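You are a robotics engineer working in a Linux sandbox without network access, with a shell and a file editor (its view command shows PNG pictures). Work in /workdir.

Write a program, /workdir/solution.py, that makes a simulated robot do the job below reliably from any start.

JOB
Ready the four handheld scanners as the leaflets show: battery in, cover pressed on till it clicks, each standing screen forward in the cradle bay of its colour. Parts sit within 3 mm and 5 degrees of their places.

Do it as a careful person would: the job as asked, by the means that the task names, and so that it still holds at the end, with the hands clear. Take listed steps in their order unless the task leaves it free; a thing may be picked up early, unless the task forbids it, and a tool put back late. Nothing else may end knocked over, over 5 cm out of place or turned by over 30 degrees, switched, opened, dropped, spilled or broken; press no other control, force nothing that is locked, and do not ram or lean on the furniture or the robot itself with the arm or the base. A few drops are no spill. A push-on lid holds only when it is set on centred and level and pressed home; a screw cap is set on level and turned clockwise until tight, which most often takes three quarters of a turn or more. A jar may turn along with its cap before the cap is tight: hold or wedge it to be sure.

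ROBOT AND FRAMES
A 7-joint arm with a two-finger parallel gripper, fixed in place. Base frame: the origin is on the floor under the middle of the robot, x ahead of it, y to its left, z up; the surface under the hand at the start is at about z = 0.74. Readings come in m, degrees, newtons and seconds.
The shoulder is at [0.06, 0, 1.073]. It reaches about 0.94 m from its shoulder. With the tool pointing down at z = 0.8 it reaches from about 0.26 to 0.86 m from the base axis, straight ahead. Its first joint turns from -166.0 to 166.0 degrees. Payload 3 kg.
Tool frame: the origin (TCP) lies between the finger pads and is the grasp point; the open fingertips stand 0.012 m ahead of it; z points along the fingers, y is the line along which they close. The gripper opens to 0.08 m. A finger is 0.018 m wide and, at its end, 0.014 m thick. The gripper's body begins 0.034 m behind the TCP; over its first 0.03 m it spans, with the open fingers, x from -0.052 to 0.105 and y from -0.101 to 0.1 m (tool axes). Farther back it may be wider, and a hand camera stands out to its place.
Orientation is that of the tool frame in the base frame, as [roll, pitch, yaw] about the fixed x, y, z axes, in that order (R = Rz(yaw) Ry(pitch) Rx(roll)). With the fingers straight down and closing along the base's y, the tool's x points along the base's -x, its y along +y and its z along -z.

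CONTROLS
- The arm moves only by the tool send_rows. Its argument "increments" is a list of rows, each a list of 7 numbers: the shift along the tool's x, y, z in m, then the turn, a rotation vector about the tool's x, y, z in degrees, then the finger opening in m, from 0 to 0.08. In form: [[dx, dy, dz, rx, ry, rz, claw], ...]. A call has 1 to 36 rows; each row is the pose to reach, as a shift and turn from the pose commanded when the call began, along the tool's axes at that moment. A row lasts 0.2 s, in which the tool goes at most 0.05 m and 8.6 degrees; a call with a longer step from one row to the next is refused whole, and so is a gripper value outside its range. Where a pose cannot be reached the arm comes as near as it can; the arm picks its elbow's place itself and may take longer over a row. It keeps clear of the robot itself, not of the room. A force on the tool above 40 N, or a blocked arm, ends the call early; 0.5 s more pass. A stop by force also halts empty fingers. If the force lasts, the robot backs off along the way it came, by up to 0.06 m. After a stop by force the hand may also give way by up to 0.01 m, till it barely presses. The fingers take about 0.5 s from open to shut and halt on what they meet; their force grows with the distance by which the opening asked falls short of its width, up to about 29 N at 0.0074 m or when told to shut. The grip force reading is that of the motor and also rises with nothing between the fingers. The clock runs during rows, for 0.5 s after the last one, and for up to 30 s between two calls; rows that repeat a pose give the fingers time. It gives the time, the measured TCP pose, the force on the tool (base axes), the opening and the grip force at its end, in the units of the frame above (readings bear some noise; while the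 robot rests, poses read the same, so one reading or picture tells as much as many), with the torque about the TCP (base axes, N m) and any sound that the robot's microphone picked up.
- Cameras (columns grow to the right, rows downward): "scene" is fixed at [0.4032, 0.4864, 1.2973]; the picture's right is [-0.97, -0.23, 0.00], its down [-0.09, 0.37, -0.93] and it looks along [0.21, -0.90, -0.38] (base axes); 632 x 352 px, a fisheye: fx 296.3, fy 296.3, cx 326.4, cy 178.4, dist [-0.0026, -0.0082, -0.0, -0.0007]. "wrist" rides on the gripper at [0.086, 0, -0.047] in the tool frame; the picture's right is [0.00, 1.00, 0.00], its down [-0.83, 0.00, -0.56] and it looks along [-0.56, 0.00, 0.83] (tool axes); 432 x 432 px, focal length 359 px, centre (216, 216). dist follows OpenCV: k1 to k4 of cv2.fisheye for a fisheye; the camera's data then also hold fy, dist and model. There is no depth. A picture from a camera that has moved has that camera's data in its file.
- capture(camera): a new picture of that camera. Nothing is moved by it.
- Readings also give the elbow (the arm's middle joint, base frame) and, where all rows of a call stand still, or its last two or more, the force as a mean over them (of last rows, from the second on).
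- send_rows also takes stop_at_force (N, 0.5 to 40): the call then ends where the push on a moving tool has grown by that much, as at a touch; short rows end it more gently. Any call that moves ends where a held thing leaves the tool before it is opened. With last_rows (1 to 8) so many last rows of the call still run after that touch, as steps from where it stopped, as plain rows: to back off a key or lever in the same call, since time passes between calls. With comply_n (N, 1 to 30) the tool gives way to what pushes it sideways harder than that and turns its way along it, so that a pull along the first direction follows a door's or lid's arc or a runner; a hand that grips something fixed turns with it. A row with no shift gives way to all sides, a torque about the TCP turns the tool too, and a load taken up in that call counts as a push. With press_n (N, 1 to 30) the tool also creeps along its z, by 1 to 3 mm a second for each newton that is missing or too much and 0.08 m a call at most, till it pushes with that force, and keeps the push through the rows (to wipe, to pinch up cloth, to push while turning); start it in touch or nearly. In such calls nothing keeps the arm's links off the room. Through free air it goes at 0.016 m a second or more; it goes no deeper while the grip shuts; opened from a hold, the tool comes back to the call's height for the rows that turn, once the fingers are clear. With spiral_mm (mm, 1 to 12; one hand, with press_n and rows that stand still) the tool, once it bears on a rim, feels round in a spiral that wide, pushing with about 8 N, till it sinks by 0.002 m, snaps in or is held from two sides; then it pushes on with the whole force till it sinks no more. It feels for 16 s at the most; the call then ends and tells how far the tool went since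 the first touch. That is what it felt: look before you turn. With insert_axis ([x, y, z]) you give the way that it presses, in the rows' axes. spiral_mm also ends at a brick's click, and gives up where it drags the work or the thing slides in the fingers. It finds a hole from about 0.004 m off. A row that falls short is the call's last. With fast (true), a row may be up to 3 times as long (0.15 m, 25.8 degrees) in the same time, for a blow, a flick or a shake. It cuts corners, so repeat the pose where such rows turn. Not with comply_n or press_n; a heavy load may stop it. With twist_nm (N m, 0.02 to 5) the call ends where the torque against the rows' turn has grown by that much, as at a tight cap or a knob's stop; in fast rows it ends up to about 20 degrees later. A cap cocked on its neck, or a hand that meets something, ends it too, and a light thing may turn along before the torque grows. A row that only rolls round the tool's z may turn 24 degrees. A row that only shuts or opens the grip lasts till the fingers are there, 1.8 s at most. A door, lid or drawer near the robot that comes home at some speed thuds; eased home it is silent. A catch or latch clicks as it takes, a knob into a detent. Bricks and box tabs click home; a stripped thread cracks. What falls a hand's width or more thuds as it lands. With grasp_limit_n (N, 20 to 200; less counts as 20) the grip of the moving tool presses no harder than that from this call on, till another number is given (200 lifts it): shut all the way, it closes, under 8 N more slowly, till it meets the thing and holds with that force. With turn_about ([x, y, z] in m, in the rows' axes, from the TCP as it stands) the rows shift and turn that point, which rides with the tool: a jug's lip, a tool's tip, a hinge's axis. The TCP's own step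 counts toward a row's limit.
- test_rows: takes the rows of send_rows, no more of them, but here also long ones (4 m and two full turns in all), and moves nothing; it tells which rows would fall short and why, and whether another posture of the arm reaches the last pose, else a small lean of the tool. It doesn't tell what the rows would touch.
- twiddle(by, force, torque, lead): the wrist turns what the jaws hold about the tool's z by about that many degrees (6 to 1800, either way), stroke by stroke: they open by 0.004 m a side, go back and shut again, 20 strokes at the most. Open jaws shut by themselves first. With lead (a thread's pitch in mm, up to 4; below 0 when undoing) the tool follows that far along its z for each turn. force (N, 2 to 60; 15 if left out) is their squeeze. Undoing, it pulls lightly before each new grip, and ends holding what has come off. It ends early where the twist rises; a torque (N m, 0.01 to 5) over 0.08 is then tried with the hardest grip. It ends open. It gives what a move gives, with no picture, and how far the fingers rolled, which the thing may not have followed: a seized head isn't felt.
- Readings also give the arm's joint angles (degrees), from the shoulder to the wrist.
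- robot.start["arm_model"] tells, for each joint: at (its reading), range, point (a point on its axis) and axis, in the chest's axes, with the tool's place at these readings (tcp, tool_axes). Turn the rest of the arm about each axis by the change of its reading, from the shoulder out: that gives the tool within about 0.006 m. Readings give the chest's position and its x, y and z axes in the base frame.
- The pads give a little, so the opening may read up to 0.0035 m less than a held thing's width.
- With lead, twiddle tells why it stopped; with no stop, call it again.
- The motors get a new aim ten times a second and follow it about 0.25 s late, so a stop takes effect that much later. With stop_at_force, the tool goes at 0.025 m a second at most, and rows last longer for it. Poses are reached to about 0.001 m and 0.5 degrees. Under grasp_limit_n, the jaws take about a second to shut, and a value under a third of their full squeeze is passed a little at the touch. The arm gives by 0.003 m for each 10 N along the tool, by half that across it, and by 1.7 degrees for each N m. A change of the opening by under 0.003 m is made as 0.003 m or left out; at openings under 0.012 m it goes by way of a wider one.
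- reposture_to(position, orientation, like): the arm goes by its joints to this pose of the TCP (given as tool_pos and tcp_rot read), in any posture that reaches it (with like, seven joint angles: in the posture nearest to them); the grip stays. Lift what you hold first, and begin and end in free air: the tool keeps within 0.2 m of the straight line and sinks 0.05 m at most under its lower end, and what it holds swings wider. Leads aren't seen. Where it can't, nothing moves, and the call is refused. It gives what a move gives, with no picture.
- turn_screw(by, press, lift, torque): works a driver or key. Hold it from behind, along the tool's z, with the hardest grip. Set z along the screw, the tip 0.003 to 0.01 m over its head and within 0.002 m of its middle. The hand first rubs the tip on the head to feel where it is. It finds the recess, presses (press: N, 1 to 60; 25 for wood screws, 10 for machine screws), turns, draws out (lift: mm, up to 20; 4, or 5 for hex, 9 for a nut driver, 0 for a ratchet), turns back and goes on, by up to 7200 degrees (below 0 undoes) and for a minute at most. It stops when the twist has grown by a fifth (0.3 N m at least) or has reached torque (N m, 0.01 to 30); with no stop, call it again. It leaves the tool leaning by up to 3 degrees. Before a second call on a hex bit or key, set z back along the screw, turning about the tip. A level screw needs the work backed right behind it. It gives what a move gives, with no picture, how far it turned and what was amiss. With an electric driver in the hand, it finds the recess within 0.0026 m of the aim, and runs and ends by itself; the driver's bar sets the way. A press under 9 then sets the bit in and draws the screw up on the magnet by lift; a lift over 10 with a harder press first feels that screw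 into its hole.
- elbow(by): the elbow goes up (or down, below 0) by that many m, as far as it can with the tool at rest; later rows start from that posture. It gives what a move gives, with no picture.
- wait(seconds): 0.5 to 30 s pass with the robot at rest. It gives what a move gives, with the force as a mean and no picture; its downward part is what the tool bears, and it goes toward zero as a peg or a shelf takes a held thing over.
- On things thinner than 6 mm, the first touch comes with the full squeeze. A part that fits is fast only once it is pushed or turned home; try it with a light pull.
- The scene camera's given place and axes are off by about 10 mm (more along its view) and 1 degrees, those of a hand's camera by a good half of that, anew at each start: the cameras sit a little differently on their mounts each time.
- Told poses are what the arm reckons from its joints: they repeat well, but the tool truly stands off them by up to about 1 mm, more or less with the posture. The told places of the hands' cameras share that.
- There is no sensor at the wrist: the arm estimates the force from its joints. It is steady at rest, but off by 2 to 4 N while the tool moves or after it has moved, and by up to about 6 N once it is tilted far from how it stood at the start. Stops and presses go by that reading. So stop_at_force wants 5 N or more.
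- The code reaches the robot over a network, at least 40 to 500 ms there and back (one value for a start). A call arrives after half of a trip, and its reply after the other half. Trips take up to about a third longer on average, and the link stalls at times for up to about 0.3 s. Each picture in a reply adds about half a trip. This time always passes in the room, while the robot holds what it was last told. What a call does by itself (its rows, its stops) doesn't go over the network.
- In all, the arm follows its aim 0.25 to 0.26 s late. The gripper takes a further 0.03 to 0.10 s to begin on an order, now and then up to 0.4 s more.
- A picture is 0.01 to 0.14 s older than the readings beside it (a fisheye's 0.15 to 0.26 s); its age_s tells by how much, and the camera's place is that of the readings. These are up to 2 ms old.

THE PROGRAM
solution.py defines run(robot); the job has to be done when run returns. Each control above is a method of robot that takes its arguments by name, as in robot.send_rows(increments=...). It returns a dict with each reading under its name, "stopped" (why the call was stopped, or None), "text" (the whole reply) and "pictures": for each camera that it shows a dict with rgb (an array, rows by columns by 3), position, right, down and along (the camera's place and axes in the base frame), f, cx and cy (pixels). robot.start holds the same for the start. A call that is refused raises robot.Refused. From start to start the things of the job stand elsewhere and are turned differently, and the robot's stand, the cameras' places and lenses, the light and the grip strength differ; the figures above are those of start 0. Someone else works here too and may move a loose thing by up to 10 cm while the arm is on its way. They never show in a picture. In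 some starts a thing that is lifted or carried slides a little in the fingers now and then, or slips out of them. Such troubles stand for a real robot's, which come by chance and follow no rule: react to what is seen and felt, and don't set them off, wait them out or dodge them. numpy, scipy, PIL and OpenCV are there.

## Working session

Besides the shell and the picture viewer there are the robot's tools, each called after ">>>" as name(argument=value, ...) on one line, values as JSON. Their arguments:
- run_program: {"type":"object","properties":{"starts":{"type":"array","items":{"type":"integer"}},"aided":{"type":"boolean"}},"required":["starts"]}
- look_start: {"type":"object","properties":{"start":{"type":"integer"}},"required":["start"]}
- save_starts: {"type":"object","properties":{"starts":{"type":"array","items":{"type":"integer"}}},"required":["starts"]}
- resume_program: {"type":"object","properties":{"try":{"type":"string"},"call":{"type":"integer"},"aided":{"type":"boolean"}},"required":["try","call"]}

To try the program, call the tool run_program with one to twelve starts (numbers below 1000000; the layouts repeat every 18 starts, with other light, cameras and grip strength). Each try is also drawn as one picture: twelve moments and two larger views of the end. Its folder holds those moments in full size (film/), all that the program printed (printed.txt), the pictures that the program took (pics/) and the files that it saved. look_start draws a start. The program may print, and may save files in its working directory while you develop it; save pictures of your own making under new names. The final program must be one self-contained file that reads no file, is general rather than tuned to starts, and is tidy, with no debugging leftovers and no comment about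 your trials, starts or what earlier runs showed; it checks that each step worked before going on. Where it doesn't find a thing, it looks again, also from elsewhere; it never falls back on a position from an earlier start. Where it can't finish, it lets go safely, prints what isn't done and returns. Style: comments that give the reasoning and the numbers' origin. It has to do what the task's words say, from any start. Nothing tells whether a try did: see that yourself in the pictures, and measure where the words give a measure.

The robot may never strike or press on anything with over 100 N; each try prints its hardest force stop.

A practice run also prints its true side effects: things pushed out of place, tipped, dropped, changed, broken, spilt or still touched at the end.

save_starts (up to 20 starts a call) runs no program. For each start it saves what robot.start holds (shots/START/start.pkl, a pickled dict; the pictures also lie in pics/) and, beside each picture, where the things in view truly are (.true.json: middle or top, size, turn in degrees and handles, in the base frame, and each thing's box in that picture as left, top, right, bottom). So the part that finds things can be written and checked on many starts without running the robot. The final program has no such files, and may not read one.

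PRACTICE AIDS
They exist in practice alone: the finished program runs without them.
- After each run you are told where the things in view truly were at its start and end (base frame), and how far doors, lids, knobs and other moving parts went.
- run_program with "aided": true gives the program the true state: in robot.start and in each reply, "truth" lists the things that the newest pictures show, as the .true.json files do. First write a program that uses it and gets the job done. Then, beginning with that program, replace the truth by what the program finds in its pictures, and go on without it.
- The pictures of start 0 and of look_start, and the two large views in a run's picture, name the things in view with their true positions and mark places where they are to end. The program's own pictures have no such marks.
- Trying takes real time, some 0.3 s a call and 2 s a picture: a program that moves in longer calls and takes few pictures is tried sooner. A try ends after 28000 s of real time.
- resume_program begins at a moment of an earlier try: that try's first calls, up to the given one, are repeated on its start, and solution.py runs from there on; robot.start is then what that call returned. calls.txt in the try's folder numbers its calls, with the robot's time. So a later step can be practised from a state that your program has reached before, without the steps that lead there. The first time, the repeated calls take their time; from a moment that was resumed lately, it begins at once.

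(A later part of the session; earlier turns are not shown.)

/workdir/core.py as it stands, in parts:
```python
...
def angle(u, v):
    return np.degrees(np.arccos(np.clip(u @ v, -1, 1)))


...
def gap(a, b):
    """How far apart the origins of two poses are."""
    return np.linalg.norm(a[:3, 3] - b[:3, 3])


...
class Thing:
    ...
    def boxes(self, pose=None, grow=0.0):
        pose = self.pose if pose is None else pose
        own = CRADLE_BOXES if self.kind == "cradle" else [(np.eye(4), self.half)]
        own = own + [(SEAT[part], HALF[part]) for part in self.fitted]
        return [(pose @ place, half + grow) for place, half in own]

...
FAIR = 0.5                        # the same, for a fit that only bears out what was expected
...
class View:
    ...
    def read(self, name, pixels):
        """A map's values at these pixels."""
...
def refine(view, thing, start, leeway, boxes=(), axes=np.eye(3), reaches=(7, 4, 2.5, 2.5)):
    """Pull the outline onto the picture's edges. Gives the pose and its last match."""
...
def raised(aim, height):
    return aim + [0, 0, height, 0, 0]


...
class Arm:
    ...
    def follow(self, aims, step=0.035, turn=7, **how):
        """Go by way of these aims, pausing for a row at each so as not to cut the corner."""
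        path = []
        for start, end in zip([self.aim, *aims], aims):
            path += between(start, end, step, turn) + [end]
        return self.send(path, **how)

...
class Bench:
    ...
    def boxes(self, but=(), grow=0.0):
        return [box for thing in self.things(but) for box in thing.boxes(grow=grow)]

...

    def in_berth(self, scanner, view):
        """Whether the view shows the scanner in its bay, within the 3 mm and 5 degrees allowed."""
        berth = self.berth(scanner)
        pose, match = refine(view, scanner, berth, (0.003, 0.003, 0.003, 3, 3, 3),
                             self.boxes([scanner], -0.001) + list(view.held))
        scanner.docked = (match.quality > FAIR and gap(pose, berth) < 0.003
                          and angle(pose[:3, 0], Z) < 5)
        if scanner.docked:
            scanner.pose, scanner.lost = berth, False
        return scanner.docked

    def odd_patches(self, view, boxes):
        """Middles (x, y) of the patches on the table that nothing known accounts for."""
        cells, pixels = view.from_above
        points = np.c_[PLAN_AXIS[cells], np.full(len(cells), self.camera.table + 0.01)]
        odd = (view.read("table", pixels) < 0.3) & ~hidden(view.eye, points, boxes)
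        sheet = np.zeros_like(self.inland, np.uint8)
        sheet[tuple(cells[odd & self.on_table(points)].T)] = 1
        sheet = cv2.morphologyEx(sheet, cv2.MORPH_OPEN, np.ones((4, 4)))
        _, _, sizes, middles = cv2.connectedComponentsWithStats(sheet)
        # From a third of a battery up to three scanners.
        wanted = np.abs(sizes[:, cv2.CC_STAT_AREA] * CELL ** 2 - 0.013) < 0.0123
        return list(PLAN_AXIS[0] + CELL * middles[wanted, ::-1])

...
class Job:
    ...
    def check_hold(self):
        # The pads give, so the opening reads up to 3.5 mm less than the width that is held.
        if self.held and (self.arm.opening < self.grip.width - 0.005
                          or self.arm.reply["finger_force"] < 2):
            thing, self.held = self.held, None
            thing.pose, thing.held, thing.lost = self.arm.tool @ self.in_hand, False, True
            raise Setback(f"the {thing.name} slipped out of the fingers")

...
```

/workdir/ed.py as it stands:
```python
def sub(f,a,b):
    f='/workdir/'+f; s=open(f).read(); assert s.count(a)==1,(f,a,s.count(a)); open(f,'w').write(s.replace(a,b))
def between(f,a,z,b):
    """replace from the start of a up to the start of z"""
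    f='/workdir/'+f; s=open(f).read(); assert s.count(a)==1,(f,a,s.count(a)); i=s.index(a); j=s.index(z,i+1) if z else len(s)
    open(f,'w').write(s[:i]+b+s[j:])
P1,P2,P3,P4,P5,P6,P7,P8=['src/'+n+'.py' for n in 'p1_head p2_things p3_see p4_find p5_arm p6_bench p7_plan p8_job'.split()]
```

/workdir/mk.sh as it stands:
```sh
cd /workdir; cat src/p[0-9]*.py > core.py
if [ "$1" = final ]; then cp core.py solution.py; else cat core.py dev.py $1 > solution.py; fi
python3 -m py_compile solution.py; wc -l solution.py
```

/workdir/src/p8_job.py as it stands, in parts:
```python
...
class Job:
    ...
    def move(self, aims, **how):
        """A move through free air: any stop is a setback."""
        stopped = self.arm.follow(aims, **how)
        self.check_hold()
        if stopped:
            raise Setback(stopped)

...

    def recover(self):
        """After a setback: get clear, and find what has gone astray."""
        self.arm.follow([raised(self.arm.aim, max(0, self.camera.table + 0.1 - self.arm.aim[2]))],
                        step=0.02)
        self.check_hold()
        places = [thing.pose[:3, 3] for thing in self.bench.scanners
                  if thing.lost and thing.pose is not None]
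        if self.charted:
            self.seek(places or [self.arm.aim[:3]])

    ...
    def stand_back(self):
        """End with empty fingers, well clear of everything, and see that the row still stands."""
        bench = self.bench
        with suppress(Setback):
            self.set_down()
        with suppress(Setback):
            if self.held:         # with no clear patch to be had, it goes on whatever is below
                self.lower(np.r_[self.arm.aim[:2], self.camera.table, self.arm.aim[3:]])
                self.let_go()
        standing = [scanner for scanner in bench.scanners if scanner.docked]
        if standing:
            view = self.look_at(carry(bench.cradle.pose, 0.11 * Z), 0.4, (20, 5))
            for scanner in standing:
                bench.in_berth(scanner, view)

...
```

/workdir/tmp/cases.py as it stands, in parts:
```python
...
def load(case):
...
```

```bash
cd /workdir; cat > tmp/e.py <<'EOF'
exec(open('/workdir/ed.py').read())
between(P6,'''    def in_berth(self, scanner, view):''','''    def odd_patches''','''    def in_berth(self, scanner, view):
        """Whether the view shows the scanner in its bay, within the 3 mm and 5 degrees allowed."""
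        berth = self.berth(scanner)
        pose, match = refine(view, scanner, berth, (0.003, 0.003, 0.003, 3, 3, 3),
                             self.boxes([scanner], -0.001) + list(view.held))
        # One picture tells a distance only by the thing's size, and so to about 1.5 %.
        within = max(0.003, 0.015 * np.linalg.norm(berth[:3, 3] - view.eye))
        scanner.docked = (match.quality > FAIR and gap(pose, berth) < within
                          and angle(pose[:3, 0], Z) < 5)
        if scanner.docked:
            scanner.pose, scanner.lost = berth, False
        return scanner.docked

''')
between(P8,'''    def recover(self):''','''        places = [thing''','''    def rise(self, height):
        """Go straight up, if need be, to this height above the table."""
        self.move([raised(self.arm.aim, max(0, self.camera.table + height - self.arm.aim[2]))],
                  step=0.02)

    def recover(self):
        """After a setback: get clear, and find what has gone astray."""
        self.rise(0.1)
''')
sub(P8,'''        standing = [scanner for scanner in bench.scanners if scanner.docked]
''','''        self.rise(0.25)
        standing = [scanner for scanner in bench.scanners if scanner.docked]
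''')
EOF
python3 tmp/e.py; sh mk.sh; sed -n '/def rise/,/def attempt/p' src/p8_job.py
```

```text
1834 solution.py
    def rise(self, height):
        """Go straight up, if need be, to this height above the table."""
        self.move([raised(self.arm.aim, max(0, self.camera.table + height - self.arm.aim[2]))],
                  step=0.02)

    def recover(self):
        """After a setback: get clear, and find what has gone astray."""
        self.rise(0.1)
        places = [thing.pose[:3, 3] for thing in self.bench.scanners
                  if thing.lost and thing.pose is not None]
        if self.charted:
            self.seek(places or [self.arm.aim[:3]])

    def attempt(self, step, *arguments):
```

```bash
cd /workdir; cat > tmp/e.py <<'EOF'
exec(open('/workdir/ed.py').read())
between(P8,'''    def rise(self, height):''','''    def recover(self):''','''    def rise(self, height):
        """Go straight up to this height above the table, or as near to it as the arm can."""
        short = max(0, self.camera.table + height - self.arm.aim[2])
        self.arm.follow([raised(self.arm.aim, short)], step=0.02)
        self.check_hold()

''')
EOF
python3 tmp/e.py; sh mk.sh
```

```text
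1835 solution.py
```

>>> run_program(starts=[36,37,38,39,40,41,42,43,44,45,46,47])

```text
start 36: the program ran to its end; ended at 504 s after 329 calls; force stops 0; side effects: none; picture: runs/020_start36/film.png
truly, at the start (base frame, m): yellow handheld scanner middle [0.513, 0.062, 0.752], turned -88.0 degrees; blue battery middle [0.507, 0.487, 0.748], turned -6.0 degrees; red handheld scanner middle [0.691, 0.319, 0.752], turned 150.0 degrees; blue battery middle [0.664, 0.45, 0.748], turned 92.0 degrees; green handheld scanner middle [0.628, -0.019, 0.752], turned 87.0 degrees; blue battery middle [0.47, 0.343, 0.748], turned 150.0 degrees; white handheld scanner middle [0.586, 0.15, 0.752], turned 84.0 degrees; blue battery middle [0.574, 0.396, 0.748], turned 175.0 degrees; black battery cover middle [0.429, -0.211, 0.746], turned 28.0 degrees; black battery cover middle [0.609, -0.221, 0.746], turned -104.0 degrees; black battery cover middle [0.557, -0.125, 0.746], turned -132.0 degrees; black battery cover middle [0.767, -0.279, 0.746], turned -38.0 degrees
truly, at the end (base frame, m): yellow handheld scanner middle [0.781, 0.232, 0.831], turned 90.0 degrees; red handheld scanner middle [0.78, 0.144, 0.831], turned 90.0 degrees; green handheld scanner middle [0.78, 0.055, 0.831], turned 90.0 degrees; white handheld scanner middle [0.78, -0.033, 0.831], turned 90.0 degrees; black battery cover middle [0.799, 0.232, 0.835], turned -90.0 degrees
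Setback: there is no way to take the yellow scanner.

start 37: the program ran to its end; ended at 708 s after 403 calls; force stops 0; side effects: none; picture: runs/020_start37/film.png
truly, at the start (base frame, m): yellow handheld scanner middle [0.593, -0.097, 0.752], turned 91.0 degrees; blue battery middle [0.48, 0.348, 0.748], turned -165.0 degrees; red handheld scanner middle [0.65, 0.147, 0.752], turned -98.0 degrees; blue battery middle [0.473, 0.1, 0.748], turned 12.0 degrees; green handheld scanner middle [0.567, -0.214, 0.752], turned 103.0 degrees; blue battery middle [0.795, 0.23, 0.748], turned -29.0 degrees; white handheld scanner middle [0.53, -0.01, 0.752], turned -81.0 degrees; blue battery middle [0.626, 0.383, 0.748], turned -125.0 degrees; black battery cover middle [0.592, -0.48, 0.746], turned 96.0 degrees; black battery cover middle [0.533, -0.371, 0.746], turned -6.0 degrees; black battery cover middle [0.73, -0.318, 0.746], turned -152.0 degrees; black battery cover middle [0.715, -0.502, 0.746], turned -47.0 degrees
truly, at the end (base frame, m): yellow handheld scanner middle [0.78, 0.081, 0.831], turned 90.0 degrees; red handheld scanner middle [0.78, -0.006, 0.831], turned 90.0 degrees; green handheld scanner middle [0.78, -0.094, 0.831], turned 90.0 degrees; white handheld scanner middle [0.78, -0.183, 0.831], turned 90.0 degrees; black battery cover middle [0.799, -0.095, 0.835], turned -90.0 degrees
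Setback: the battery slipped out of the fingers.
Setback: the battery has slid in the fingers.
Setback: the battery slipped out of the fingers.
Setback: the red scanner slipped out of the fingers.
Setback: the red scanner slipped out of the fingers.

start 38: the program ran to its end; ended at 575 s after 309 calls; force stops 0; side effects: none; picture: runs/020_start38/film.png
truly, at the start (base frame, m): yellow handheld scanner middle [0.327, 0.386, 0.752], turned -168.0 degrees; blue battery middle [0.126, 0.795, 0.748], turned 146.0 degrees; red handheld scanner middle [0.236, 0.565, 0.752], turned 146.0 degrees; blue battery middle [0.059, 0.701, 0.748], turned -145.0 degrees; green handheld scanner middle [0.455, 0.229, 0.752], turned 93.0 degrees; blue battery middle [0.193, 0.686, 0.748], turned -146.0 degrees; white handheld scanner middle [0.36, 0.658, 0.752], turned 54.0 degrees; blue battery middle [0.214, 0.765, 0.748], turned 69.0 degrees; black battery cover middle [0.657, 0.374, 0.746], turned 133.0 degrees; black battery cover middle [0.745, 0.207, 0.746], turned 129.0 degrees; black battery cover middle [0.567, 0.471, 0.746], turned 26.0 degrees; black battery cover middle [0.732, 0.33, 0.746], turned 74.0 degrees
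truly, at the end (base frame, m): yellow handheld scanner middle [0.458, 0.715, 0.831], turned 135.0 degrees; red handheld scanner middle [0.521, 0.653, 0.831], turned 135.0 degrees; green handheld scanner middle [0.582, 0.591, 0.831], turned 135.0 degrees; white handheld scanner middle [0.645, 0.529, 0.831], turned 135.0 degrees; black battery cover middle [0.471, 0.728, 0.835], turned 135.0 degrees; black battery cover middle [0.534, 0.666, 0.835], turned 135.0 degrees; black battery cover middle [0.658, 0.542, 0.835], turned 135.0 degrees; black battery cover middle [0.596, 0.605, 0.835], turned 135.0 degrees

start 39: the program ran to its end; ended at 499 s after 310 calls; force stops 0; side effects: none; picture: runs/020_start39/film.png
truly, at the start (base frame, m): yellow handheld scanner middle [0.468, -0.126, 0.752], turned -167.0 degrees; blue battery middle [0.728, 0.393, 0.748], turned -173.0 degrees; red handheld scanner middle [0.449, 0.383, 0.752], turned 112.0 degrees; blue battery middle [0.715, 0.523, 0.748], turned 150.0 degrees; green handheld scanner middle [0.636, 0.008, 0.752], turned 90.0 degrees; blue battery middle [0.513, 0.521, 0.748], turned 179.0 degrees; white handheld scanner middle [0.608, 0.127, 0.752], turned -2.0 degrees; blue battery middle [0.566, 0.336, 0.748], turned 1.0 degrees; black battery cover middle [0.679, -0.092, 0.746], turned 153.0 degrees; black battery cover middle [0.686, -0.288, 0.746], turned 13.0 degrees; black battery cover middle [0.503, 0.046, 0.746], turned 136.0 degrees; black battery cover middle [0.775, -0.167, 0.746], turned -91.0 degrees
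truly, at the end (base frame, m): yellow handheld scanner middle [0.781, 0.282, 0.831], turned 90.0 degrees; red handheld scanner middle [0.78, 0.194, 0.831], turned 90.0 degrees; green handheld scanner middle [0.78, 0.105, 0.831], turned 90.0 degrees; white handheld scanner middle [0.78, 0.018, 0.831], turned 90.0 degrees; black battery cover middle [0.798, 0.193, 0.835], turned 90.0 degrees; black battery cover middle [0.799, 0.282, 0.835], turned 90.0 degrees
Setback: the fingers did not get the battery.
Setback: the battery slipped out of the fingers.

start 40: the program ran to its end; ended at 519 s after 268 calls; force stops 0; side effects: none; picture: runs/020_start40/film.png
truly, at the start (base frame, m): yellow handheld scanner middle [0.543, 0.414, 0.752], turned 112.0 degrees; blue battery middle [0.346, 0.575, 0.748], turned -80.0 degrees; red handheld scanner middle [0.38, 0.738, 0.752], turned -25.0 degrees; blue battery middle [0.288, 0.423, 0.748], turned 160.0 degrees; green handheld scanner middle [0.713, 0.323, 0.752], turned 124.0 degrees; blue battery middle [0.252, 0.654, 0.748], turned 156.0 degrees; white handheld scanner middle [0.433, 0.524, 0.752], turned 151.0 degrees; blue battery middle [0.167, 0.725, 0.748], turned 19.0 degrees; black battery cover middle [0.421, 0.234, 0.746], turned 88.0 degrees; black battery cover middle [0.646, 0.21, 0.746], turned 45.0 degrees; black battery cover middle [0.372, 0.326, 0.746], turned 45.0 degrees; black battery cover middle [0.816, 0.16, 0.746], turned 56.0 degrees
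truly, at the end (base frame, m): yellow handheld scanner middle [0.494, 0.68, 0.831], turned 135.0 degrees; red handheld scanner middle [0.555, 0.618, 0.831], turned 135.0 degrees; green handheld scanner middle [0.617, 0.556, 0.831], turned 135.0 degrees; white handheld scanner middle [0.68, 0.493, 0.831], turned 135.0 degrees; black battery cover middle [0.63, 0.569, 0.835], turned 135.0 degrees; black battery cover middle [0.568, 0.631, 0.835], turned 135.0 degrees; black battery cover middle [0.693, 0.506, 0.835], turned 135.0 degrees
Setback: the fingers did not get the battery.

start 41: the program ran to its end; ended at 592 s after 323 calls; force stops 0; side effects: none; picture: runs/020_start41/film.png
truly, at the start (base frame, m): yellow handheld scanner middle [0.416, 0.431, 0.752], turned 143.0 degrees; blue battery middle [0.251, 0.611, 0.748], turned 151.0 degrees; red handheld scanner middle [0.332, 0.577, 0.752], turned -52.0 degrees; blue battery middle [0.088, 0.685, 0.748], turned -177.0 degrees; green handheld scanner middle [0.62, 0.398, 0.752], turned -64.0 degrees; blue battery middle [0.217, 0.818, 0.748], turned 85.0 degrees; white handheld scanner middle [0.407, 0.54, 0.752], turned 135.0 degrees; blue battery middle [0.311, 0.706, 0.748], turned -34.0 degrees; black battery cover middle [0.713, 0.318, 0.746], turned 54.0 degrees; black battery cover middle [0.799, 0.244, 0.746], turned 133.0 degrees; black battery cover middle [0.805, 0.394, 0.746], turned -130.0 degrees; black battery cover middle [0.618, 0.129, 0.746], turned -15.0 degrees
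truly, at the end (base frame, m): yellow handheld scanner middle [0.458, 0.715, 0.831], turned 135.0 degrees; red handheld scanner middle [0.521, 0.653, 0.831], turned 135.0 degrees; green handheld scanner middle [0.583, 0.591, 0.831], turned 135.0 degrees; white handheld scanner middle [0.646, 0.529, 0.831], turned 135.0 degrees; black battery cover middle [0.534, 0.666, 0.835], turned -45.0 degrees; black battery cover middle [0.596, 0.604, 0.835], turned -45.0 degrees; black battery cover middle [0.659, 0.542, 0.835], turned -45.0 degrees; black battery cover middle [0.471, 0.728, 0.835], turned -45.0 degrees
Setback: the cover has slid in the fingers.

start 42: the program ran to its end; ended at 463 s after 296 calls; force stops 0; side effects: none; picture: runs/020_start42/film.png
truly, at the start (base frame, m): yellow handheld scanner middle [0.624, 0.066, 0.752], turned 91.0 degrees; blue battery middle [0.498, 0.069, 0.748], turned 159.0 degrees; red handheld scanner middle [0.464, 0.287, 0.752], turned 95.0 degrees; blue battery middle [0.475, 0.199, 0.748], turned 71.0 degrees; green handheld scanner middle [0.611, -0.026, 0.752], turned 76.0 degrees; blue battery middle [0.572, 0.376, 0.748], turned -42.0 degrees; white handheld scanner middle [0.633, 0.167, 0.752], turned 91.0 degrees; blue battery middle [0.532, 0.473, 0.748], turned -174.0 degrees; black battery cover middle [0.512, -0.188, 0.746], turned -56.0 degrees; black battery cover middle [0.606, -0.15, 0.746], turned 3.0 degrees; black battery cover middle [0.693, -0.349, 0.746], turned 166.0 degrees; black battery cover middle [0.693, -0.153, 0.746], turned 155.0 degrees
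truly, at the end (base frame, m): yellow handheld scanner middle [0.781, 0.231, 0.831], turned 90.0 degrees; red handheld scanner middle [0.78, 0.143, 0.831], turned 90.0 degrees; green handheld scanner middle [0.78, 0.055, 0.831], turned 90.0 degrees; white handheld scanner middle [0.78, -0.033, 0.831], turned 90.0 degrees; black battery cover middle [0.799, 0.231, 0.835], turned -90.0 degrees

start 43: the program ran to its end; ended at 545 s after 286 calls; force stops 0; side effects: none; picture: runs/020_start43/film.png
truly, at the start (base frame, m): yellow handheld scanner middle [0.441, 0.359, 0.752], turned -44.0 degrees; blue battery middle [0.269, 0.739, 0.748], turned -52.0 degrees; red handheld scanner middle [0.321, 0.598, 0.752], turned -155.0 degrees; blue battery middle [0.164, 0.683, 0.748], turned -150.0 degrees; green handheld scanner middle [0.567, 0.381, 0.752], turned 135.0 degrees; blue battery middle [0.271, 0.501, 0.748], turned 39.0 degrees; white handheld scanner middle [0.386, 0.435, 0.752], turned 141.0 degrees; blue battery middle [0.24, 0.815, 0.748], turned 62.0 degrees; black battery cover middle [0.574, 0.251, 0.746], turned -14.0 degrees; black battery cover middle [0.495, 0.16, 0.746], turned 133.0 degrees; black battery cover middle [0.747, 0.381, 0.746], turned -14.0 degrees; black battery cover middle [0.834, 0.289, 0.746], turned 59.0 degrees
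truly, at the end (base frame, m): yellow handheld scanner middle [0.494, 0.68, 0.831], turned 135.0 degrees; red handheld scanner middle [0.556, 0.618, 0.831], turned 135.0 degrees; green handheld scanner middle [0.618, 0.556, 0.831], turned 135.0 degrees; white handheld scanner middle [0.68, 0.493, 0.831], turned 135.0 degrees; black battery cover middle [0.569, 0.631, 0.835], turned -45.0 degrees; black battery cover middle [0.507, 0.693, 0.835], turned -45.0 degrees; black battery cover middle [0.631, 0.569, 0.835], turned -45.0 degrees
Setback: the fingers met something beside the battery.
Setback: the battery is no longer where it was.

start 44: the program ran to its end; ended at 632 s after 343 calls; force stops 0; side effects: none; picture: runs/020_start44/film.png
truly, at the start (base frame, m): yellow handheld scanner middle [0.534, 0.12, 0.752], turned 121.0 degrees; blue battery middle [0.572, 0.323, 0.748], turned 152.0 degrees; red handheld scanner middle [0.62, 0.232, 0.752], turned 90.0 degrees; blue battery middle [0.43, 0.246, 0.748], turned -127.0 degrees; green handheld scanner middle [0.626, -0.023, 0.752], turned 82.0 degrees; blue battery middle [0.503, 0.476, 0.748], turned -88.0 degrees; white handheld scanner middle [0.707, 0.328, 0.752], turned 98.0 degrees; blue battery middle [0.598, 0.419, 0.748], turned -161.0 degrees; black battery cover middle [0.518, -0.141, 0.746], turned 11.0 degrees; black battery cover middle [0.528, -0.238, 0.746], turned -18.0 degrees; black battery cover middle [0.639, -0.114, 0.746], turned -81.0 degrees; black battery cover middle [0.696, -0.215, 0.746], turned 9.0 degrees
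truly, at the end (base frame, m): yellow handheld scanner middle [0.78, 0.232, 0.831], turned 90.0 degrees; red handheld scanner middle [0.78, 0.143, 0.831], turned 90.0 degrees; green handheld scanner middle [0.78, 0.056, 0.831], turned 90.0 degrees; white handheld scanner middle [0.781, -0.033, 0.831], turned 90.0 degrees; black battery cover middle [0.799, 0.232, 0.835], turned 90.0 degrees; black battery cover middle [0.798, 0.143, 0.835], turned 90.0 degrees; black battery cover middle [0.799, 0.056, 0.835], turned -90.0 degrees
Setback: the battery does not sit right on the green scanner.
Setback: the battery does not sit right on the white scanner.
Setback: the cover has slid in the fingers.
Setback: the cover has slid in the fingers.

start 45: the program ran to its end; ended at 583 s after 297 calls; force stops 0; side effects: none; picture: runs/020_start45/film.png
truly, at the start (base frame, m): yellow handheld scanner middle [0.616, 0.34, 0.752], turned 151.0 degrees; blue battery middle [0.41, 0.346, 0.748], turned 27.0 degrees; red handheld scanner middle [0.535, 0.206, 0.752], turned -85.0 degrees; blue battery middle [0.689, 0.192, 0.748], turned -147.0 degrees; green handheld scanner middle [0.499, -0.084, 0.752], turned -152.0 degrees; blue battery middle [0.743, 0.522, 0.748], turned 7.0 degrees; white handheld scanner middle [0.634, 0.047, 0.752], turned 95.0 degrees; blue battery middle [0.772, 0.311, 0.748], turned 143.0 degrees; black battery cover middle [0.615, -0.331, 0.746], turned 160.0 degrees; black battery cover middle [0.511, -0.332, 0.746], turned -171.0 degrees; black battery cover middle [0.704, -0.213, 0.746], turned -36.0 degrees; black battery cover middle [0.721, -0.378, 0.746], turned -143.0 degrees
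truly, at the end (base frame, m): yellow handheld scanner middle [0.78, 0.182, 0.831], turned 90.0 degrees; red handheld scanner middle [0.78, 0.094, 0.831], turned 89.0 degrees; green handheld scanner middle [0.781, 0.006, 0.831], turned 90.0 degrees; white handheld scanner middle [0.78, -0.082, 0.831], turned 90.0 degrees; black battery cover middle [0.799, 0.182, 0.835], turned -90.0 degrees
Setback: the battery slipped out of the fingers.
Setback: the battery slipped out of the fingers.

start 46: the program ran to its end; ended at 614 s after 325 calls; force stops 0; side effects: none; picture: runs/020_start46/film.png
truly, at the start (base frame, m): yellow handheld scanner middle [0.633, 0.006, 0.752], turned 79.0 degrees; blue battery middle [0.681, 0.33, 0.748], turned 87.0 degrees; red handheld scanner middle [0.566, 0.238, 0.752], turned -24.0 degrees; green handheld scanner middle [0.685, -0.295, 0.752], turned 0.0 degrees; blue battery middle [0.449, 0.329, 0.748], turned -119.0 degrees; white handheld scanner middle [0.551, 0.106, 0.752], turned -88.0 degrees; blue battery middle [0.644, 0.486, 0.748], turned 85.0 degrees; black battery cover middle [0.479, -0.024, 0.746], turned -79.0 degrees; black battery cover middle [0.599, -0.344, 0.746], turned 145.0 degrees; black battery cover middle [0.788, -0.252, 0.746], turned -137.0 degrees; black battery cover middle [0.482, -0.111, 0.746], turned -11.0 degrees
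truly, at the end (base frame, m): yellow handheld scanner middle [0.78, 0.182, 0.831], turned 90.0 degrees; red handheld scanner middle [0.78, 0.093, 0.831], turned 90.0 degrees; green handheld scanner middle [0.78, 0.005, 0.831], turned 90.0 degrees; white handheld scanner middle [0.78, -0.083, 0.831], turned 90.0 degrees; black battery cover middle [0.798, 0.182, 0.835], turned -90.0 degrees
Setback: the fingers did not get the cover.
Setback: the fingers did not get the cover.

start 47: the program ran to its end; ended at 542 s after 302 calls; force stops 0; side effects: none; picture: runs/020_start47/film.png
truly, at the start (base frame, m): yellow handheld scanner middle [0.627, -0.052, 0.752], turned 93.0 degrees; blue battery middle [0.447, 0.206, 0.748], turned -175.0 degrees; red handheld scanner middle [0.593, 0.164, 0.752], turned 56.0 degrees; blue battery middle [0.762, 0.326, 0.748], turned 179.0 degrees; green handheld scanner middle [0.624, -0.128, 0.752], turned 89.0 degrees; blue battery middle [0.688, 0.353, 0.748], turned 113.0 degrees; white handheld scanner middle [0.512, 0.055, 0.752], turned 89.0 degrees; blue battery middle [0.443, 0.336, 0.748], turned 99.0 degrees; black battery cover middle [0.615, -0.209, 0.746], turned 109.0 degrees; black battery cover middle [0.48, -0.341, 0.746], turned -155.0 degrees; black battery cover middle [0.754, -0.284, 0.746], turned 67.0 degrees; black battery cover middle [0.708, -0.4, 0.746], turned 16.0 degrees
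truly, at the end (base frame, m): yellow handheld scanner middle [0.781, 0.132, 0.831], turned 90.0 degrees; red handheld scanner middle [0.78, 0.044, 0.831], turned 90.0 degrees; green handheld scanner middle [0.781, -0.044, 0.831], turned 90.0 degrees; white handheld scanner middle [0.78, -0.132, 0.831], turned 90.0 degrees; black battery cover middle [0.798, 0.044, 0.835], turned 90.0 degrees; black battery cover middle [0.799, 0.132, 0.835], turned -90.0 degrees; black battery cover middle [0.799, -0.044, 0.835], turned 90.0 degrees
Setback: the fingers met something beside the battery.
Setback: the battery is no longer where it was.
```

View /workdir/runs/020_start37/film.png

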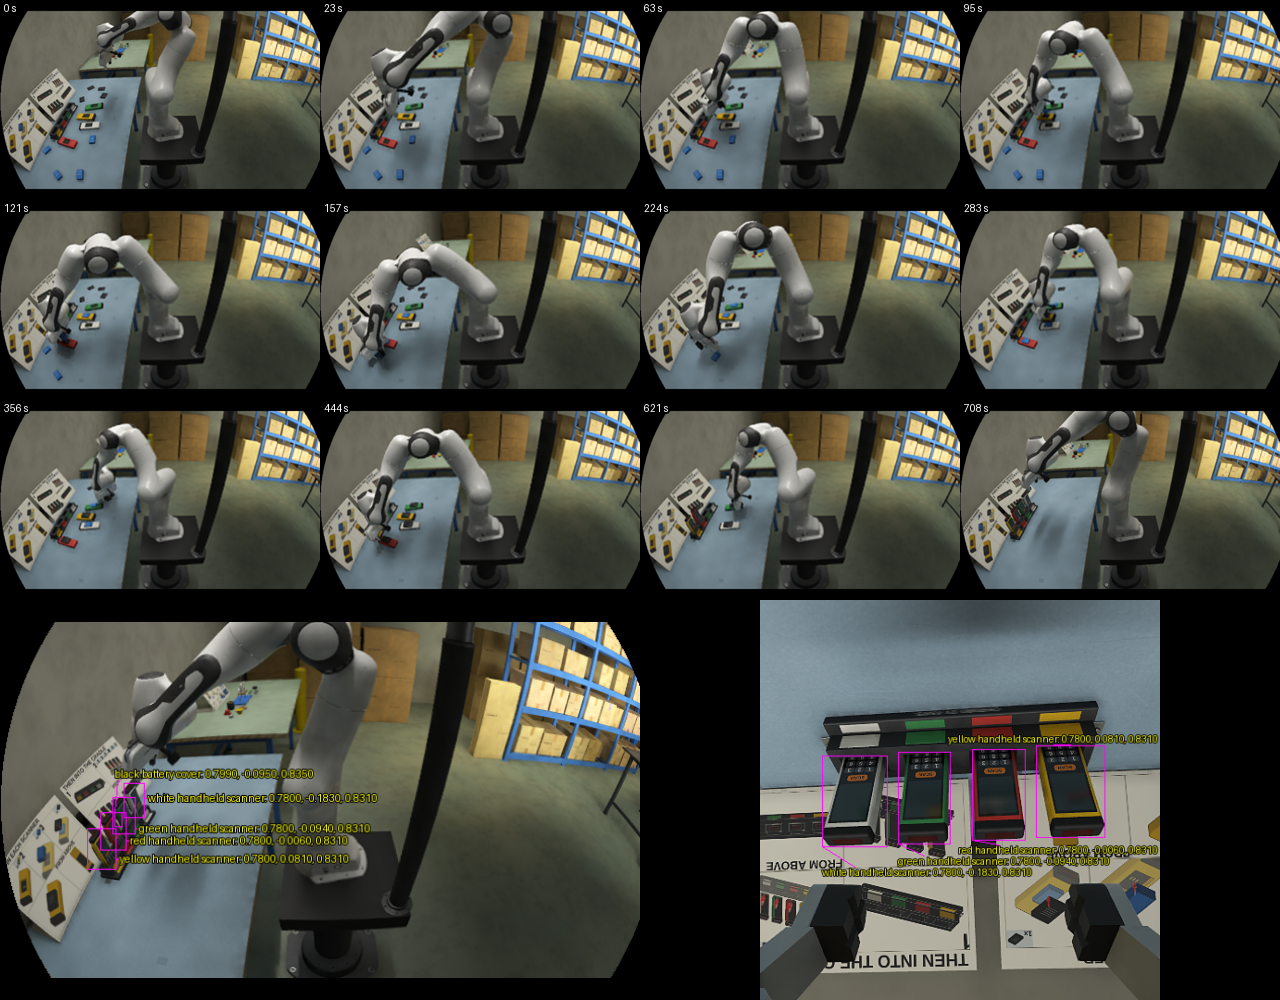

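```bash
cd /workdir; cp -r src tmp/src_020; for r in runs/020_*; do echo $r $(grep -c 'snap\|click' $r/log.txt) snaps, $(grep -c thud $r/log.txt) thuds, $(tail -1 $r/log.txt); done; ls runs/020_start37 | grep -v '^v' ; ls runs/020_start37/film; cat seg.py
```

```text
runs/020_start36 4 snaps, 0 thuds, END cpu 20
runs/020_start37 4 snaps, 0 thuds, END cpu 24
runs/020_start38 4 snaps, 0 thuds, END cpu 15
runs/020_start39 4 snaps, 0 thuds, END cpu 19
runs/020_start40 4 snaps, 0 thuds, END cpu 16
runs/020_start41 4 snaps, 0 thuds, END cpu 18
runs/020_start42 4 snaps, 0 thuds, END cpu 17
runs/020_start43 4 snaps, 0 thuds, END cpu 18
runs/020_start44 4 snaps, 0 thuds, END cpu 19
runs/020_start45 4 snaps, 0 thuds, END cpu 18
runs/020_start46 4 snaps, 0 thuds, END cpu 23
runs/020_start47 4 snaps, 0 thuds, END cpu 20
calls.pkl
calls.txt
film
film.png
log.txt
pics
printed.txt
solution.py
00_0s.png
01_23s.png
02_63s.png
03_95s.png
04_121s.png
05_157s.png
06_224s.png
07_283s.png
08_356s.png
09_444s.png
10_621s.png
11_708s.png
import sys,re
# seg.py run from_regex count [nth]
def short(l):
    l=re.sub(r' cpu \d+','',l.rstrip()); l=re.sub(r"'mean force: \[[^]]*\]',? ?",'',l); l=l.replace('[]','').replace('out of reach, approached as far as the arm can','OOR')
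    l=re.sub(r'the force on the tool changed by as much as was asked.*?got','touch',l); l=re.sub(r"-> measure_\w+ \((\w+), (\([^)]*\)), .*",r'hand \1 \2',l)
    l=re.sub(r"'[^']*40 N[^']*'",'[40N]',l)
    l=re.sub(r' t [\d.]+','',l); l=re.sub(r'(\d)\.0\b',r'\1',l).replace(', ',',').replace("'",'').replace('stop_at_force','saf')
    return l.strip()[:170]
L=[l for l in open(sys.argv[1]+'/log.txt') if not re.match(r'MEASURE_|FETCH|SEEK|   c\d+ elbo',l)]
idx=[i for i,l in enumerate(L) if re.search(sys.argv[2],l)]
i=idx[int(sys.argv[4]) if len(sys.argv)>4 else 0]; n=int(sys.argv[3])
for l in (L[i:i+n] if n>0 else L[i+n:i+1]): print(short(l))
```

```bash
cd /workdir; python3 seg.py runs/020_start44 '!! SETBACK' -22 0; echo ...; python3 seg.py runs/020_start44 '!! SETBACK' 30 0
```

```text
c74 send 2  [503.6,477.8,762] F [0.6,0.2,0.3] o 0.0371 34.9 q [40,45,7,101,-9,34,50]
c75 send 4  [503.5,477.7,819.6] F [0.7,-3.5,0.4] o 0.0371 34.4 q [40,38,8,103,-8,39,50]
LINE_UP green scanner battery
c76 send 20  [622,-21.8,817.8] F [0.1,-3,0.1] o 0.0371 34.9 q [-2,26,0,124,0,29,5]
LOOK v026 c77
hand True ([-1.4,1,16.6],[180,0,180])
fit measure_scanner green scanner q 0.84 seen 0.57 d ([0.1,-0.8,0.1],[0,0,0.1])
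c78 send 6  [620.2,-21.6,821.6] F [-1.4,-1.6,-1.2] o 0.0371 35.4 q [-2,26,0,125,0,30,5]
LOOK v027 c79
hand True ([-1.8,1.3,16.8],[180,0,180])
fit measure_scanner green scanner q 0.82 seen 0.57 d ([0.1,-0.3,0.3],[0,0,-0])
c80 send 3  [619.7,-21.5,798] F [0.1,-0.2,0.7] o 0.0371 35.7 q [-2,29,0,124,0,27,5]
c81 send 7 {saf: 7} [619.8,-21.7,785.8] F [0.1,-1.2,1.9] o 0.0371 35.3 q [-2,31,0,124,0,26,5] ["stopped in row 6: touch"]
-> lower [0.1,0.2,5.5] [0.1,-0.1]
LOOK v028 c82
fit measure_scanner green scanner q 0.79 seen 0.46 d ([0,-0.1,-0.5],[0,0,-0])
c83 send 2  [619.8,-21.7,785.8] F [0.4,-1,0.7] o 0.0501 0.1 q [-2,31,0,124,0,26,5]
c84 send 4  [619.5,-21.6,866.1] F [1.2,-2.5,0.7] o 0.0501 0 q [-2,20,0,125,0,35,5]
CHECK_SEAT green scanner battery
LOOK v029 c85
fit measure_scanner green scanner q 0.85 seen 0.93 d ([-0.1,0.4,0.3],[0,0,-0])
fit check_seat battery q 0.96 seen 0.84 d ([2.9,-0.2,3.3],[0.4,-3.1,0.1])
!! SETBACK the battery does not sit right on the green scanner
...
!! SETBACK the battery does not sit right on the green scanner
RECOVER
c86 send 2  [619.6,-21.6,866] F [1.3,-2.5,0.7] o 0.0501 0.2 q [-2,20,0,125,0,35,5]
-> seek
FIT green scanner battery
SET_DOWN
SHIFT battery
REACH_FOR battery
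SET_DOWN
c87 send 4  [619.1,-20.7,861.4] F [0.3,-2.4,1.5] o 0.08 0.1 q [-2,20,0,125,0,34,5]
LOOK v030 c88
fit contradicted green scanner q 0.85 seen 0.93 d ([-0.2,-0.2,0.1],[0,0,0])
c89 send 2  [619.5,-20.7,862.5] F [1.4,-2.6,1.1] o 0.052 0 q [-2,20,0,126,0,34,6]
c90 send 17 {saf: 7} [620.1,-20.6,783] F [0.6,-1.7,-0.2] o 0.052 0 q [-2,31,0,124,0,25,6]
-> lower [0.5,-0.2,0.3] [-0.19,0.2]
-> reach_for ([0.56,-2.092,0.783,-5.518,0],(0.052),(0.038))
c91 send 2  [620.1,-20.7,783.1] F [0.5,-1.8,-0.2] o 0.0373 34.9 q [-2,31,0,124,0,25,6]
c92 send 4  [620,-20.5,841.1] F [1.4,-1.6,-2.1] o 0.0373 35.2 q [-2,23,0,125,0,32,6]
SET_DOWN
c93 send 8  [478.1,-15,819.9] F [1.2,-1.4,0.5] o 0.0373 35 q [-3,10,0,157,-1,4,1]
LOOK v031 c94
c95 send 13 {saf: 7} [478.4,-14,763.1] F [-0.3,-1.5,0.6] o 0.0373 35.5 q [-2,22,0,154,-2,-5,1] ["stopped in row 13: touch"]
-> lower [0.4,0.6,1.1] [-0.08,0.18]
c96 send 2  [478.4,-13.9,763.1] F [-0.1,-1.4,0.1] o 0.0503 0.2 q [-2,22,0,154,-2,-5,1]
c97 send 4  [466.5,-13.6,842.6] F [0.6,-1.8,2] o 0.0503 0.1 q [-3,4,1,160,-1,8,1]
LOOK v032 c98
REACH_FOR battery
SET_DOWN
c99 send 5  [480.3,-13,841.7] F [0.2,-0.6,1.8] o 0.08 0 q [-3,7,1,152,0,21,0]
LOOK v033 c100
```

```bash
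cd /workdir; python3 seg.py runs/020_start36 '!! SETBACK' -14 0; echo ...; python3 seg.py runs/020_start36 '!! SETBACK' 14 0; echo; echo 46; python3 seg.py runs/020_start46 '!! SETBACK' -10 0; echo ...;  python3 seg.py runs/020_start46 '!! SETBACK' -24 1
```

```text
c223 send 13 {saf: 7} [507.3,302.3,763.8] F [-0.1,-0.6,-0.3] o 0.0558 29.9 q [25,32,8,127,-12,22,-37]
-> lower [-0.4,0.3,0.4] [-0.1,-0]
c224 send 2  [507.3,302.3,764] F [0,0.2,1.4] o 0.0677 0.2 q [25,32,8,127,-12,22,-37]
c225 send 4  [507,302.8,844.5] F [0.3,0.9,1.6] o 0.0677 0 q [22,21,12,129,-8,31,-39]
LOOK v068 c226
SET_DOWN
SET_DOWN
DOCK yellow scanner
SET_DOWN
RAISE_UP yellow scanner
REACH_FOR yellow scanner
SET_DOWN
c227 send 18  [565.9,64.5,835.4] F [2.1,0.6,2.5] o 0.0799 0 q [-20,20,26,135,-18,28,-162]
LOOK v069 c228
!! SETBACK there is no way to take the yellow scanner
...
!! SETBACK there is no way to take the yellow scanner
RECOVER
c229 send 2  [566.1,64.8,841.1] F [0.2,0,1.1] o 0.0799 0 q [-21,19,26,135,-18,28,-162]
-> seek
DOCK yellow scanner
SET_DOWN
SHIFT yellow scanner
REACH_FOR yellow scanner
SET_DOWN
c231 send 5  [515.5,62,837.4] F [1.5,1.9,2.1] o 0.0799 0.1 q [-23,14,28,145,-16,24,-164]
LOOK v070 c232
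fit contradicted yellow scanner q 0.82 seen 1.00 d ([-0.2,-0.2,0.2],[0,0,0.1])
c233 send 2  [515.5,62,837.3] F [1.5,1.9,2.2] o 0.07 0 q [-23,14,28,145,-16,24,-164]
c234 send 17 {saf: 7} [514.8,60.7,757.2] F [0.6,0.2,2.3] o 0.07 0.1 q [-13,27,16,141,-30,14,-152]

46
REACH_FOR cover
SET_DOWN
c115 send 8  [477.3,-26.6,834.5] F [0.2,1.6,-0.8] o 0.0799 0.1 q [-9,8,5,153,-1,20,-14]
LOOK v037 c116
c117 send 2  [478.8,-25.2,834.6] F [0.6,2.1,-1.6] o 0.0601 0 q [-9,8,5,152,-1,20,-14]
c118 send 17 {saf: 7} [478.8,-24.8,755] F [-0.2,1.2,0.6] o 0.0601 0.1 q [-7,23,2,149,-4,8,-12]
-> lower [-0.1,0,-0.2] [-0.03,0]
-> reach_for ([0.42,-3.392,0.755,15.027,0],(0.06),(0.046))
c119 send 2  [478.8,-24.8,755.1] F [0.4,0.6,1] o 0 26.9 q [-6,23,1,150,-5,7,-11]
c120 send 2  [478.7,-24.6,755] F [0.3,0.7,-0.1] o 0.0598 0.1 q [-6,23,2,150,-5,8,-12]
!! SETBACK the fingers did not get the cover
...
LOOK v056 c183
fit measure_scanner green scanner q 1.00 seen 0.17 d ([0.4,0.1,-0],[0,0,0.1])
c184 send 7 {press_n: 16} [685.6,-292.4,779.1] F [-3.8,1.7,14.8] o 0.0457 34.1 q [-37,49,14,91,-16,42,-107] [heard: snap]
c185 send 1  [685.1,-292.2,779.1] F [0.2,-0.3,2.9] o 0.0457 33.3 q [-37,49,14,91,-16,42,-107]
c186 send 2  [683.9,-291.7,778.1] F [-0.9,0,0.3] o 0.0576 0.1 q [-37,49,14,92,-16,41,-107]
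c187 send 4  [683.6,-291.2,857.2] F [-1,0.5,-2.8] o 0.0576 0 q [-38,40,16,94,-14,48,-108]
CHECK_SEAT green scanner cover
LOOK v057 c188
fit measure_scanner green scanner q 0.96 seen 0.45 d ([-0.2,-1,0.6],[0,0,-0])
fit check_seat cover q 1.00 seen 1.00 d ([0.2,0.1,0],[-0.1,0.1,0.2])
FIT white scanner cover
SET_DOWN
SHIFT cover
REACH_FOR cover
SET_DOWN
c189 send 13  [781.9,-257.6,834] F [-2,-0.3,-0.5] o 0.0796 0 q [-22,57,3,65,-3,58,-42]
LOOK v058 c190
fit contradicted cover q 1.00 seen 1.00 d ([-0.1,3.5,0.1],[0,0,0.2])
c191 send 2  [780.1,-260.5,835.2] F [-1.6,-0.2,-0.5] o 0.0796 0 q [-22,57,3,66,-3,58,-43]
c192 send 18 {saf: 7} [780.3,-260.4,754.6] F [0,0.9,-1.9] o 0.0796 0 q [-22,66,3,61,-4,53,-43]
-> lower [0.5,-0.1,-0.6] [-0.18,-0.1]
-> reach_for ([0.765,-19.884,0.755,44.263,0],0.08,(0.066))
c193 send 2  [780.4,-260.3,754.3] F [-1.7,0.4,-1.8] o 0.0698 34.2 q [-22,66,3,61,-4,53,-43]
c194 send 2  [780.4,-260.3,754.3] F [-1.6,0.4,-1.8] o 0.0799 0.1 q [-22,66,3,61,-4,53,-43]
!! SETBACK the fingers did not get the cover
```

```bash
cd /workdir; python3 seg.py runs/020_start46 '!! SETBACK' 50 1; python3 - <<'EOF'
import json,glob
f=sorted(glob.glob('/workdir/shots/0/pics/*wrist.true.json'))[0]
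d=json.load(open(f)); 
for t in (d if isinstance(d,list) else d.get('things',d)): print(t)
EOF
```

```text
!! SETBACK the fingers did not get the cover
RECOVER
c195 send 6  [780.1,-260.3,840.3] F [-1.4,0.2,-1.1] o 0.0799 0 q [-22,56,3,66,-3,58,-43]
c196 send 10  [728.8,-241.4,990.9] F [0.2,0.3,-0.9] o 0.0799 0 q [-17,43,-4,64,3,84,-1]
LOOK v059 c197
-> seek
FIT white scanner cover
SET_DOWN
SHIFT cover
REACH_FOR cover
SET_DOWN
c198 send 9  [787.2,-256.5,835.2] F [-1.6,-1.5,-0.7] o 0.0799 0.2 q [-21,58,2,63,-2,59,-38]
LOOK v060 c199
c200 send 2  [787.2,-256.5,835.2] F [-1.6,-1.5,-0.7] o 0.0799 0.1 q [-21,58,2,63,-2,59,-38]
c201 send 18 {saf: 7} [786.6,-257.8,755.1] F [-0.5,-0.8,-1.1] o 0.0799 0.1 q [-21,67,2,59,-2,54,-38]
-> lower [-0.4,-0.7,-0.1] [-0.05,0.1]
-> reach_for ([0.771,-19.473,0.755,38.923,0],0.08,(0.066))
c202 send 2  [786.1,-258.5,755.1] F [-0.5,0,-0.1] o 0.0684 33.9 q [-21,67,2,59,-2,54,-38]
c203 send 4  [786,-259,812.6] F [-1.1,-1,-1.3] o 0.0684 34.1 q [-21,60,2,63,-2,57,-38]
SET_DOWN
c204 send 10  [569,-169.8,813.9] F [-0.6,-0.7,-1.4] o 0.0684 34.2 q [-23,24,4,129,-4,27,-43]
LOOK v061 c205
c206 send 13 {saf: 7} [568.7,-169.4,755.2] F [0.2,0.8,-0.9] o 0.0684 33.7 q [-22,33,3,127,-5,20,-42]
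-> lower [0,-0,-0] [-0,-0.2]
c207 send 2  [568.8,-169.4,755.3] F [0.1,0.7,-0.8] o 0.0785 0.2 q [-22,33,3,127,-5,20,-42]
c208 send 4  [568.9,-169.2,835.7] F [-0.5,-1.3,-1] o 0.0785 0.1 q [-23,21,4,130,-3,29,-43]
LOOK v062 c209
fit contradicted cover q 1.00 seen 1.00 d ([1.1,-6.8,-0],[0,0,9.9])
REACH_FOR cover
SET_DOWN
c210 send 15  [579.5,-162.6,835.6] F [-2.4,-0.4,-0.9] o 0.0785 0 q [-7,22,-10,128,7,30,30]
LOOK v063 c211
c212 send 2  [579.5,-162.5,835.7] F [-2.5,-0.5,-1.2] o 0.0605 0.1 q [-7,22,-10,128,8,30,31]
c213 send 18 {saf: 7} [579.1,-162.4,755.5] F [0.4,-0.1,-1.1] o 0.0605 0.1 q [-9,34,-7,126,11,21,28]
-> lower [0.1,0,0.3] [-0.04,0]
-> reach_for ([0.544,-17.375,0.755,-35.98,0],(0.06),(0.046))
c214 send 2  [579,-162.4,755.3] F [0.4,0,-1] o 0.0457 33.4 q [-9,34,-7,126,11,21,28]
c215 send 4  [579.1,-161.8,813.1] F [-1.3,-1.4,-2.3] o 0.0457 33.7 q [-7,25,-10,128,8,28,30]
LINE_UP white scanner cover
c216 send 12  [554.9,106.7,818.9] F [0.6,-1,-2] o 0.0457 34.1 q [7,20,5,136,-4,24,12]
LOOK v064 c217
hand True ([0.7,-0.2,8.3],[-180,0,0])
fit measure_scanner white scanner q 1.00 seen 0.33 d ([1.3,-1.6,-0.1],[0,0,-0.3])
c218 send 3  [557.2,106.1,794.8] F [0.3,0.5,0] o 0.0457 34.5 q [7,24,4,135,-5,22,12]
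c219 send 7 {saf: 7} [557.2,106.2,780.6] F [-0.8,-0.2,0.5] o 0.0457 33.9 q [7,26,4,134,-5,20,13] ["stopped in row 7: touch"]
-> lower [0.3,0.5,3.2] [0.11,-0]
LOOK v065 c220
fit measure_scanner white scanner q 0.33 seen 0.13 d ([-0,0.4,-0],[0,0,0.1])
c221 send 7 {press_n: 16} [557.7,106.2,779.3] F [-4.3,0.3,15.8] o 0.0457 34.5 q [7,26,4,134,-5,20,13] [heard: snap]
c222 send 1  [557.3,106.1,779.1] F [0.5,0.9,0.2] o 0.0457 34.2 q [7,26,4,134,-5,20,13]
{'name': 'yellow handheld scanner', 'centre': [0.513, 0.062, 0.752], 'size': [0.056, 0.15, 0.024], 'yaw': -88.0, 'tilt': 0, 'foot_top_z': [0.74, 0.764], 'box': [238, 81, 302, 227]}
{'name': 'blue battery', 'centre': [0.507, 0.487, 0.748], 'size': [0.038, 0.058, 0.017], 'yaw': -6.0, 'tilt': 0, 'foot_top_z': [0.74, 0.757]}
{'name': 'red handheld scanner', 'centre': [0.691, 0.319, 0.752], 'size': [0.056, 0.15, 0.024], 'yaw': 150.0, 'tilt': 0, 'foot_top_z': [0.74, 0.764], 'box': [392, 246, 432, 302]}
{'name': 'blue battery', 'centre': [0.664, 0.45, 0.748], 'size': [0.038, 0.058, 0.017], 'yaw': 92.0, 'tilt': 0, 'foot_top_z': [0.74, 0.757]}
{'name': 'green handheld scanner', 'centre': [0.628, -0.019, 0.752], 'size': [0.056, 0.15, 0.024], 'yaw': 87.0, 'tilt': 0, 'foot_top_z': [0.74, 0.764], 'box': [164, 189, 217, 298]}
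{'name': 'blue battery', 'centre': [0.47, 0.343, 0.748], 'size': [0.038, 0.058, 0.017], 'yaw': 150.0, 'tilt': 0, 'foot_top_z': [0.74, 0.757]}
{'name': 'white handheld scanner', 'centre': [0.586, 0.15, 0.752], 'size': [0.056, 0.15, 0.024], 'yaw': 84.0, 'tilt': 0, 'foot_top_z': [0.74, 0.764], 'box': [298, 153, 390, 276]}
{'name': 'blue battery', 'centre': [0.574, 0.396, 0.748], 'size': [0.038, 0.058, 0.017], 'yaw': 175.0, 'tilt': 0, 'foot_top_z': [0.74, 0.757]}
{'name': 'black battery cover', 'centre': [0.429, -0.211, 0.746], 'size': [0.046, 0.066, 0.013], 'yaw': 28.0, 'tilt': 0, 'foot_top_z': [0.74, 0.753], 'box': [0, 54, 16, 86]}
{'name': 'black battery cover', 'centre': [0.609, -0.221, 0.746], 'size': [0.046, 0.066, 0.013], 'yaw': -104.0, 'tilt': 0, 'foot_top_z': [0.74, 0.753], 'box': [0, 202, 41, 258]}
{'name': 'black battery cover', 'centre': [0.557, -0.125, 0.746], 'size': [0.046, 0.066, 0.013], 'yaw': -132.0, 'tilt': 0, 'foot_top_z': [0.74, 0.753], 'box': [57, 159, 127, 225]}
{'name': 'black battery cover', 'centre': [0.767, -0.279, 0.746], 'size': [0.046, 0.066, 0.013], 'yaw': -38.0, 'tilt': 0, 'foot_top_z': [0.74, 0.753], 'box': [0, 299, 42, 339]}
```

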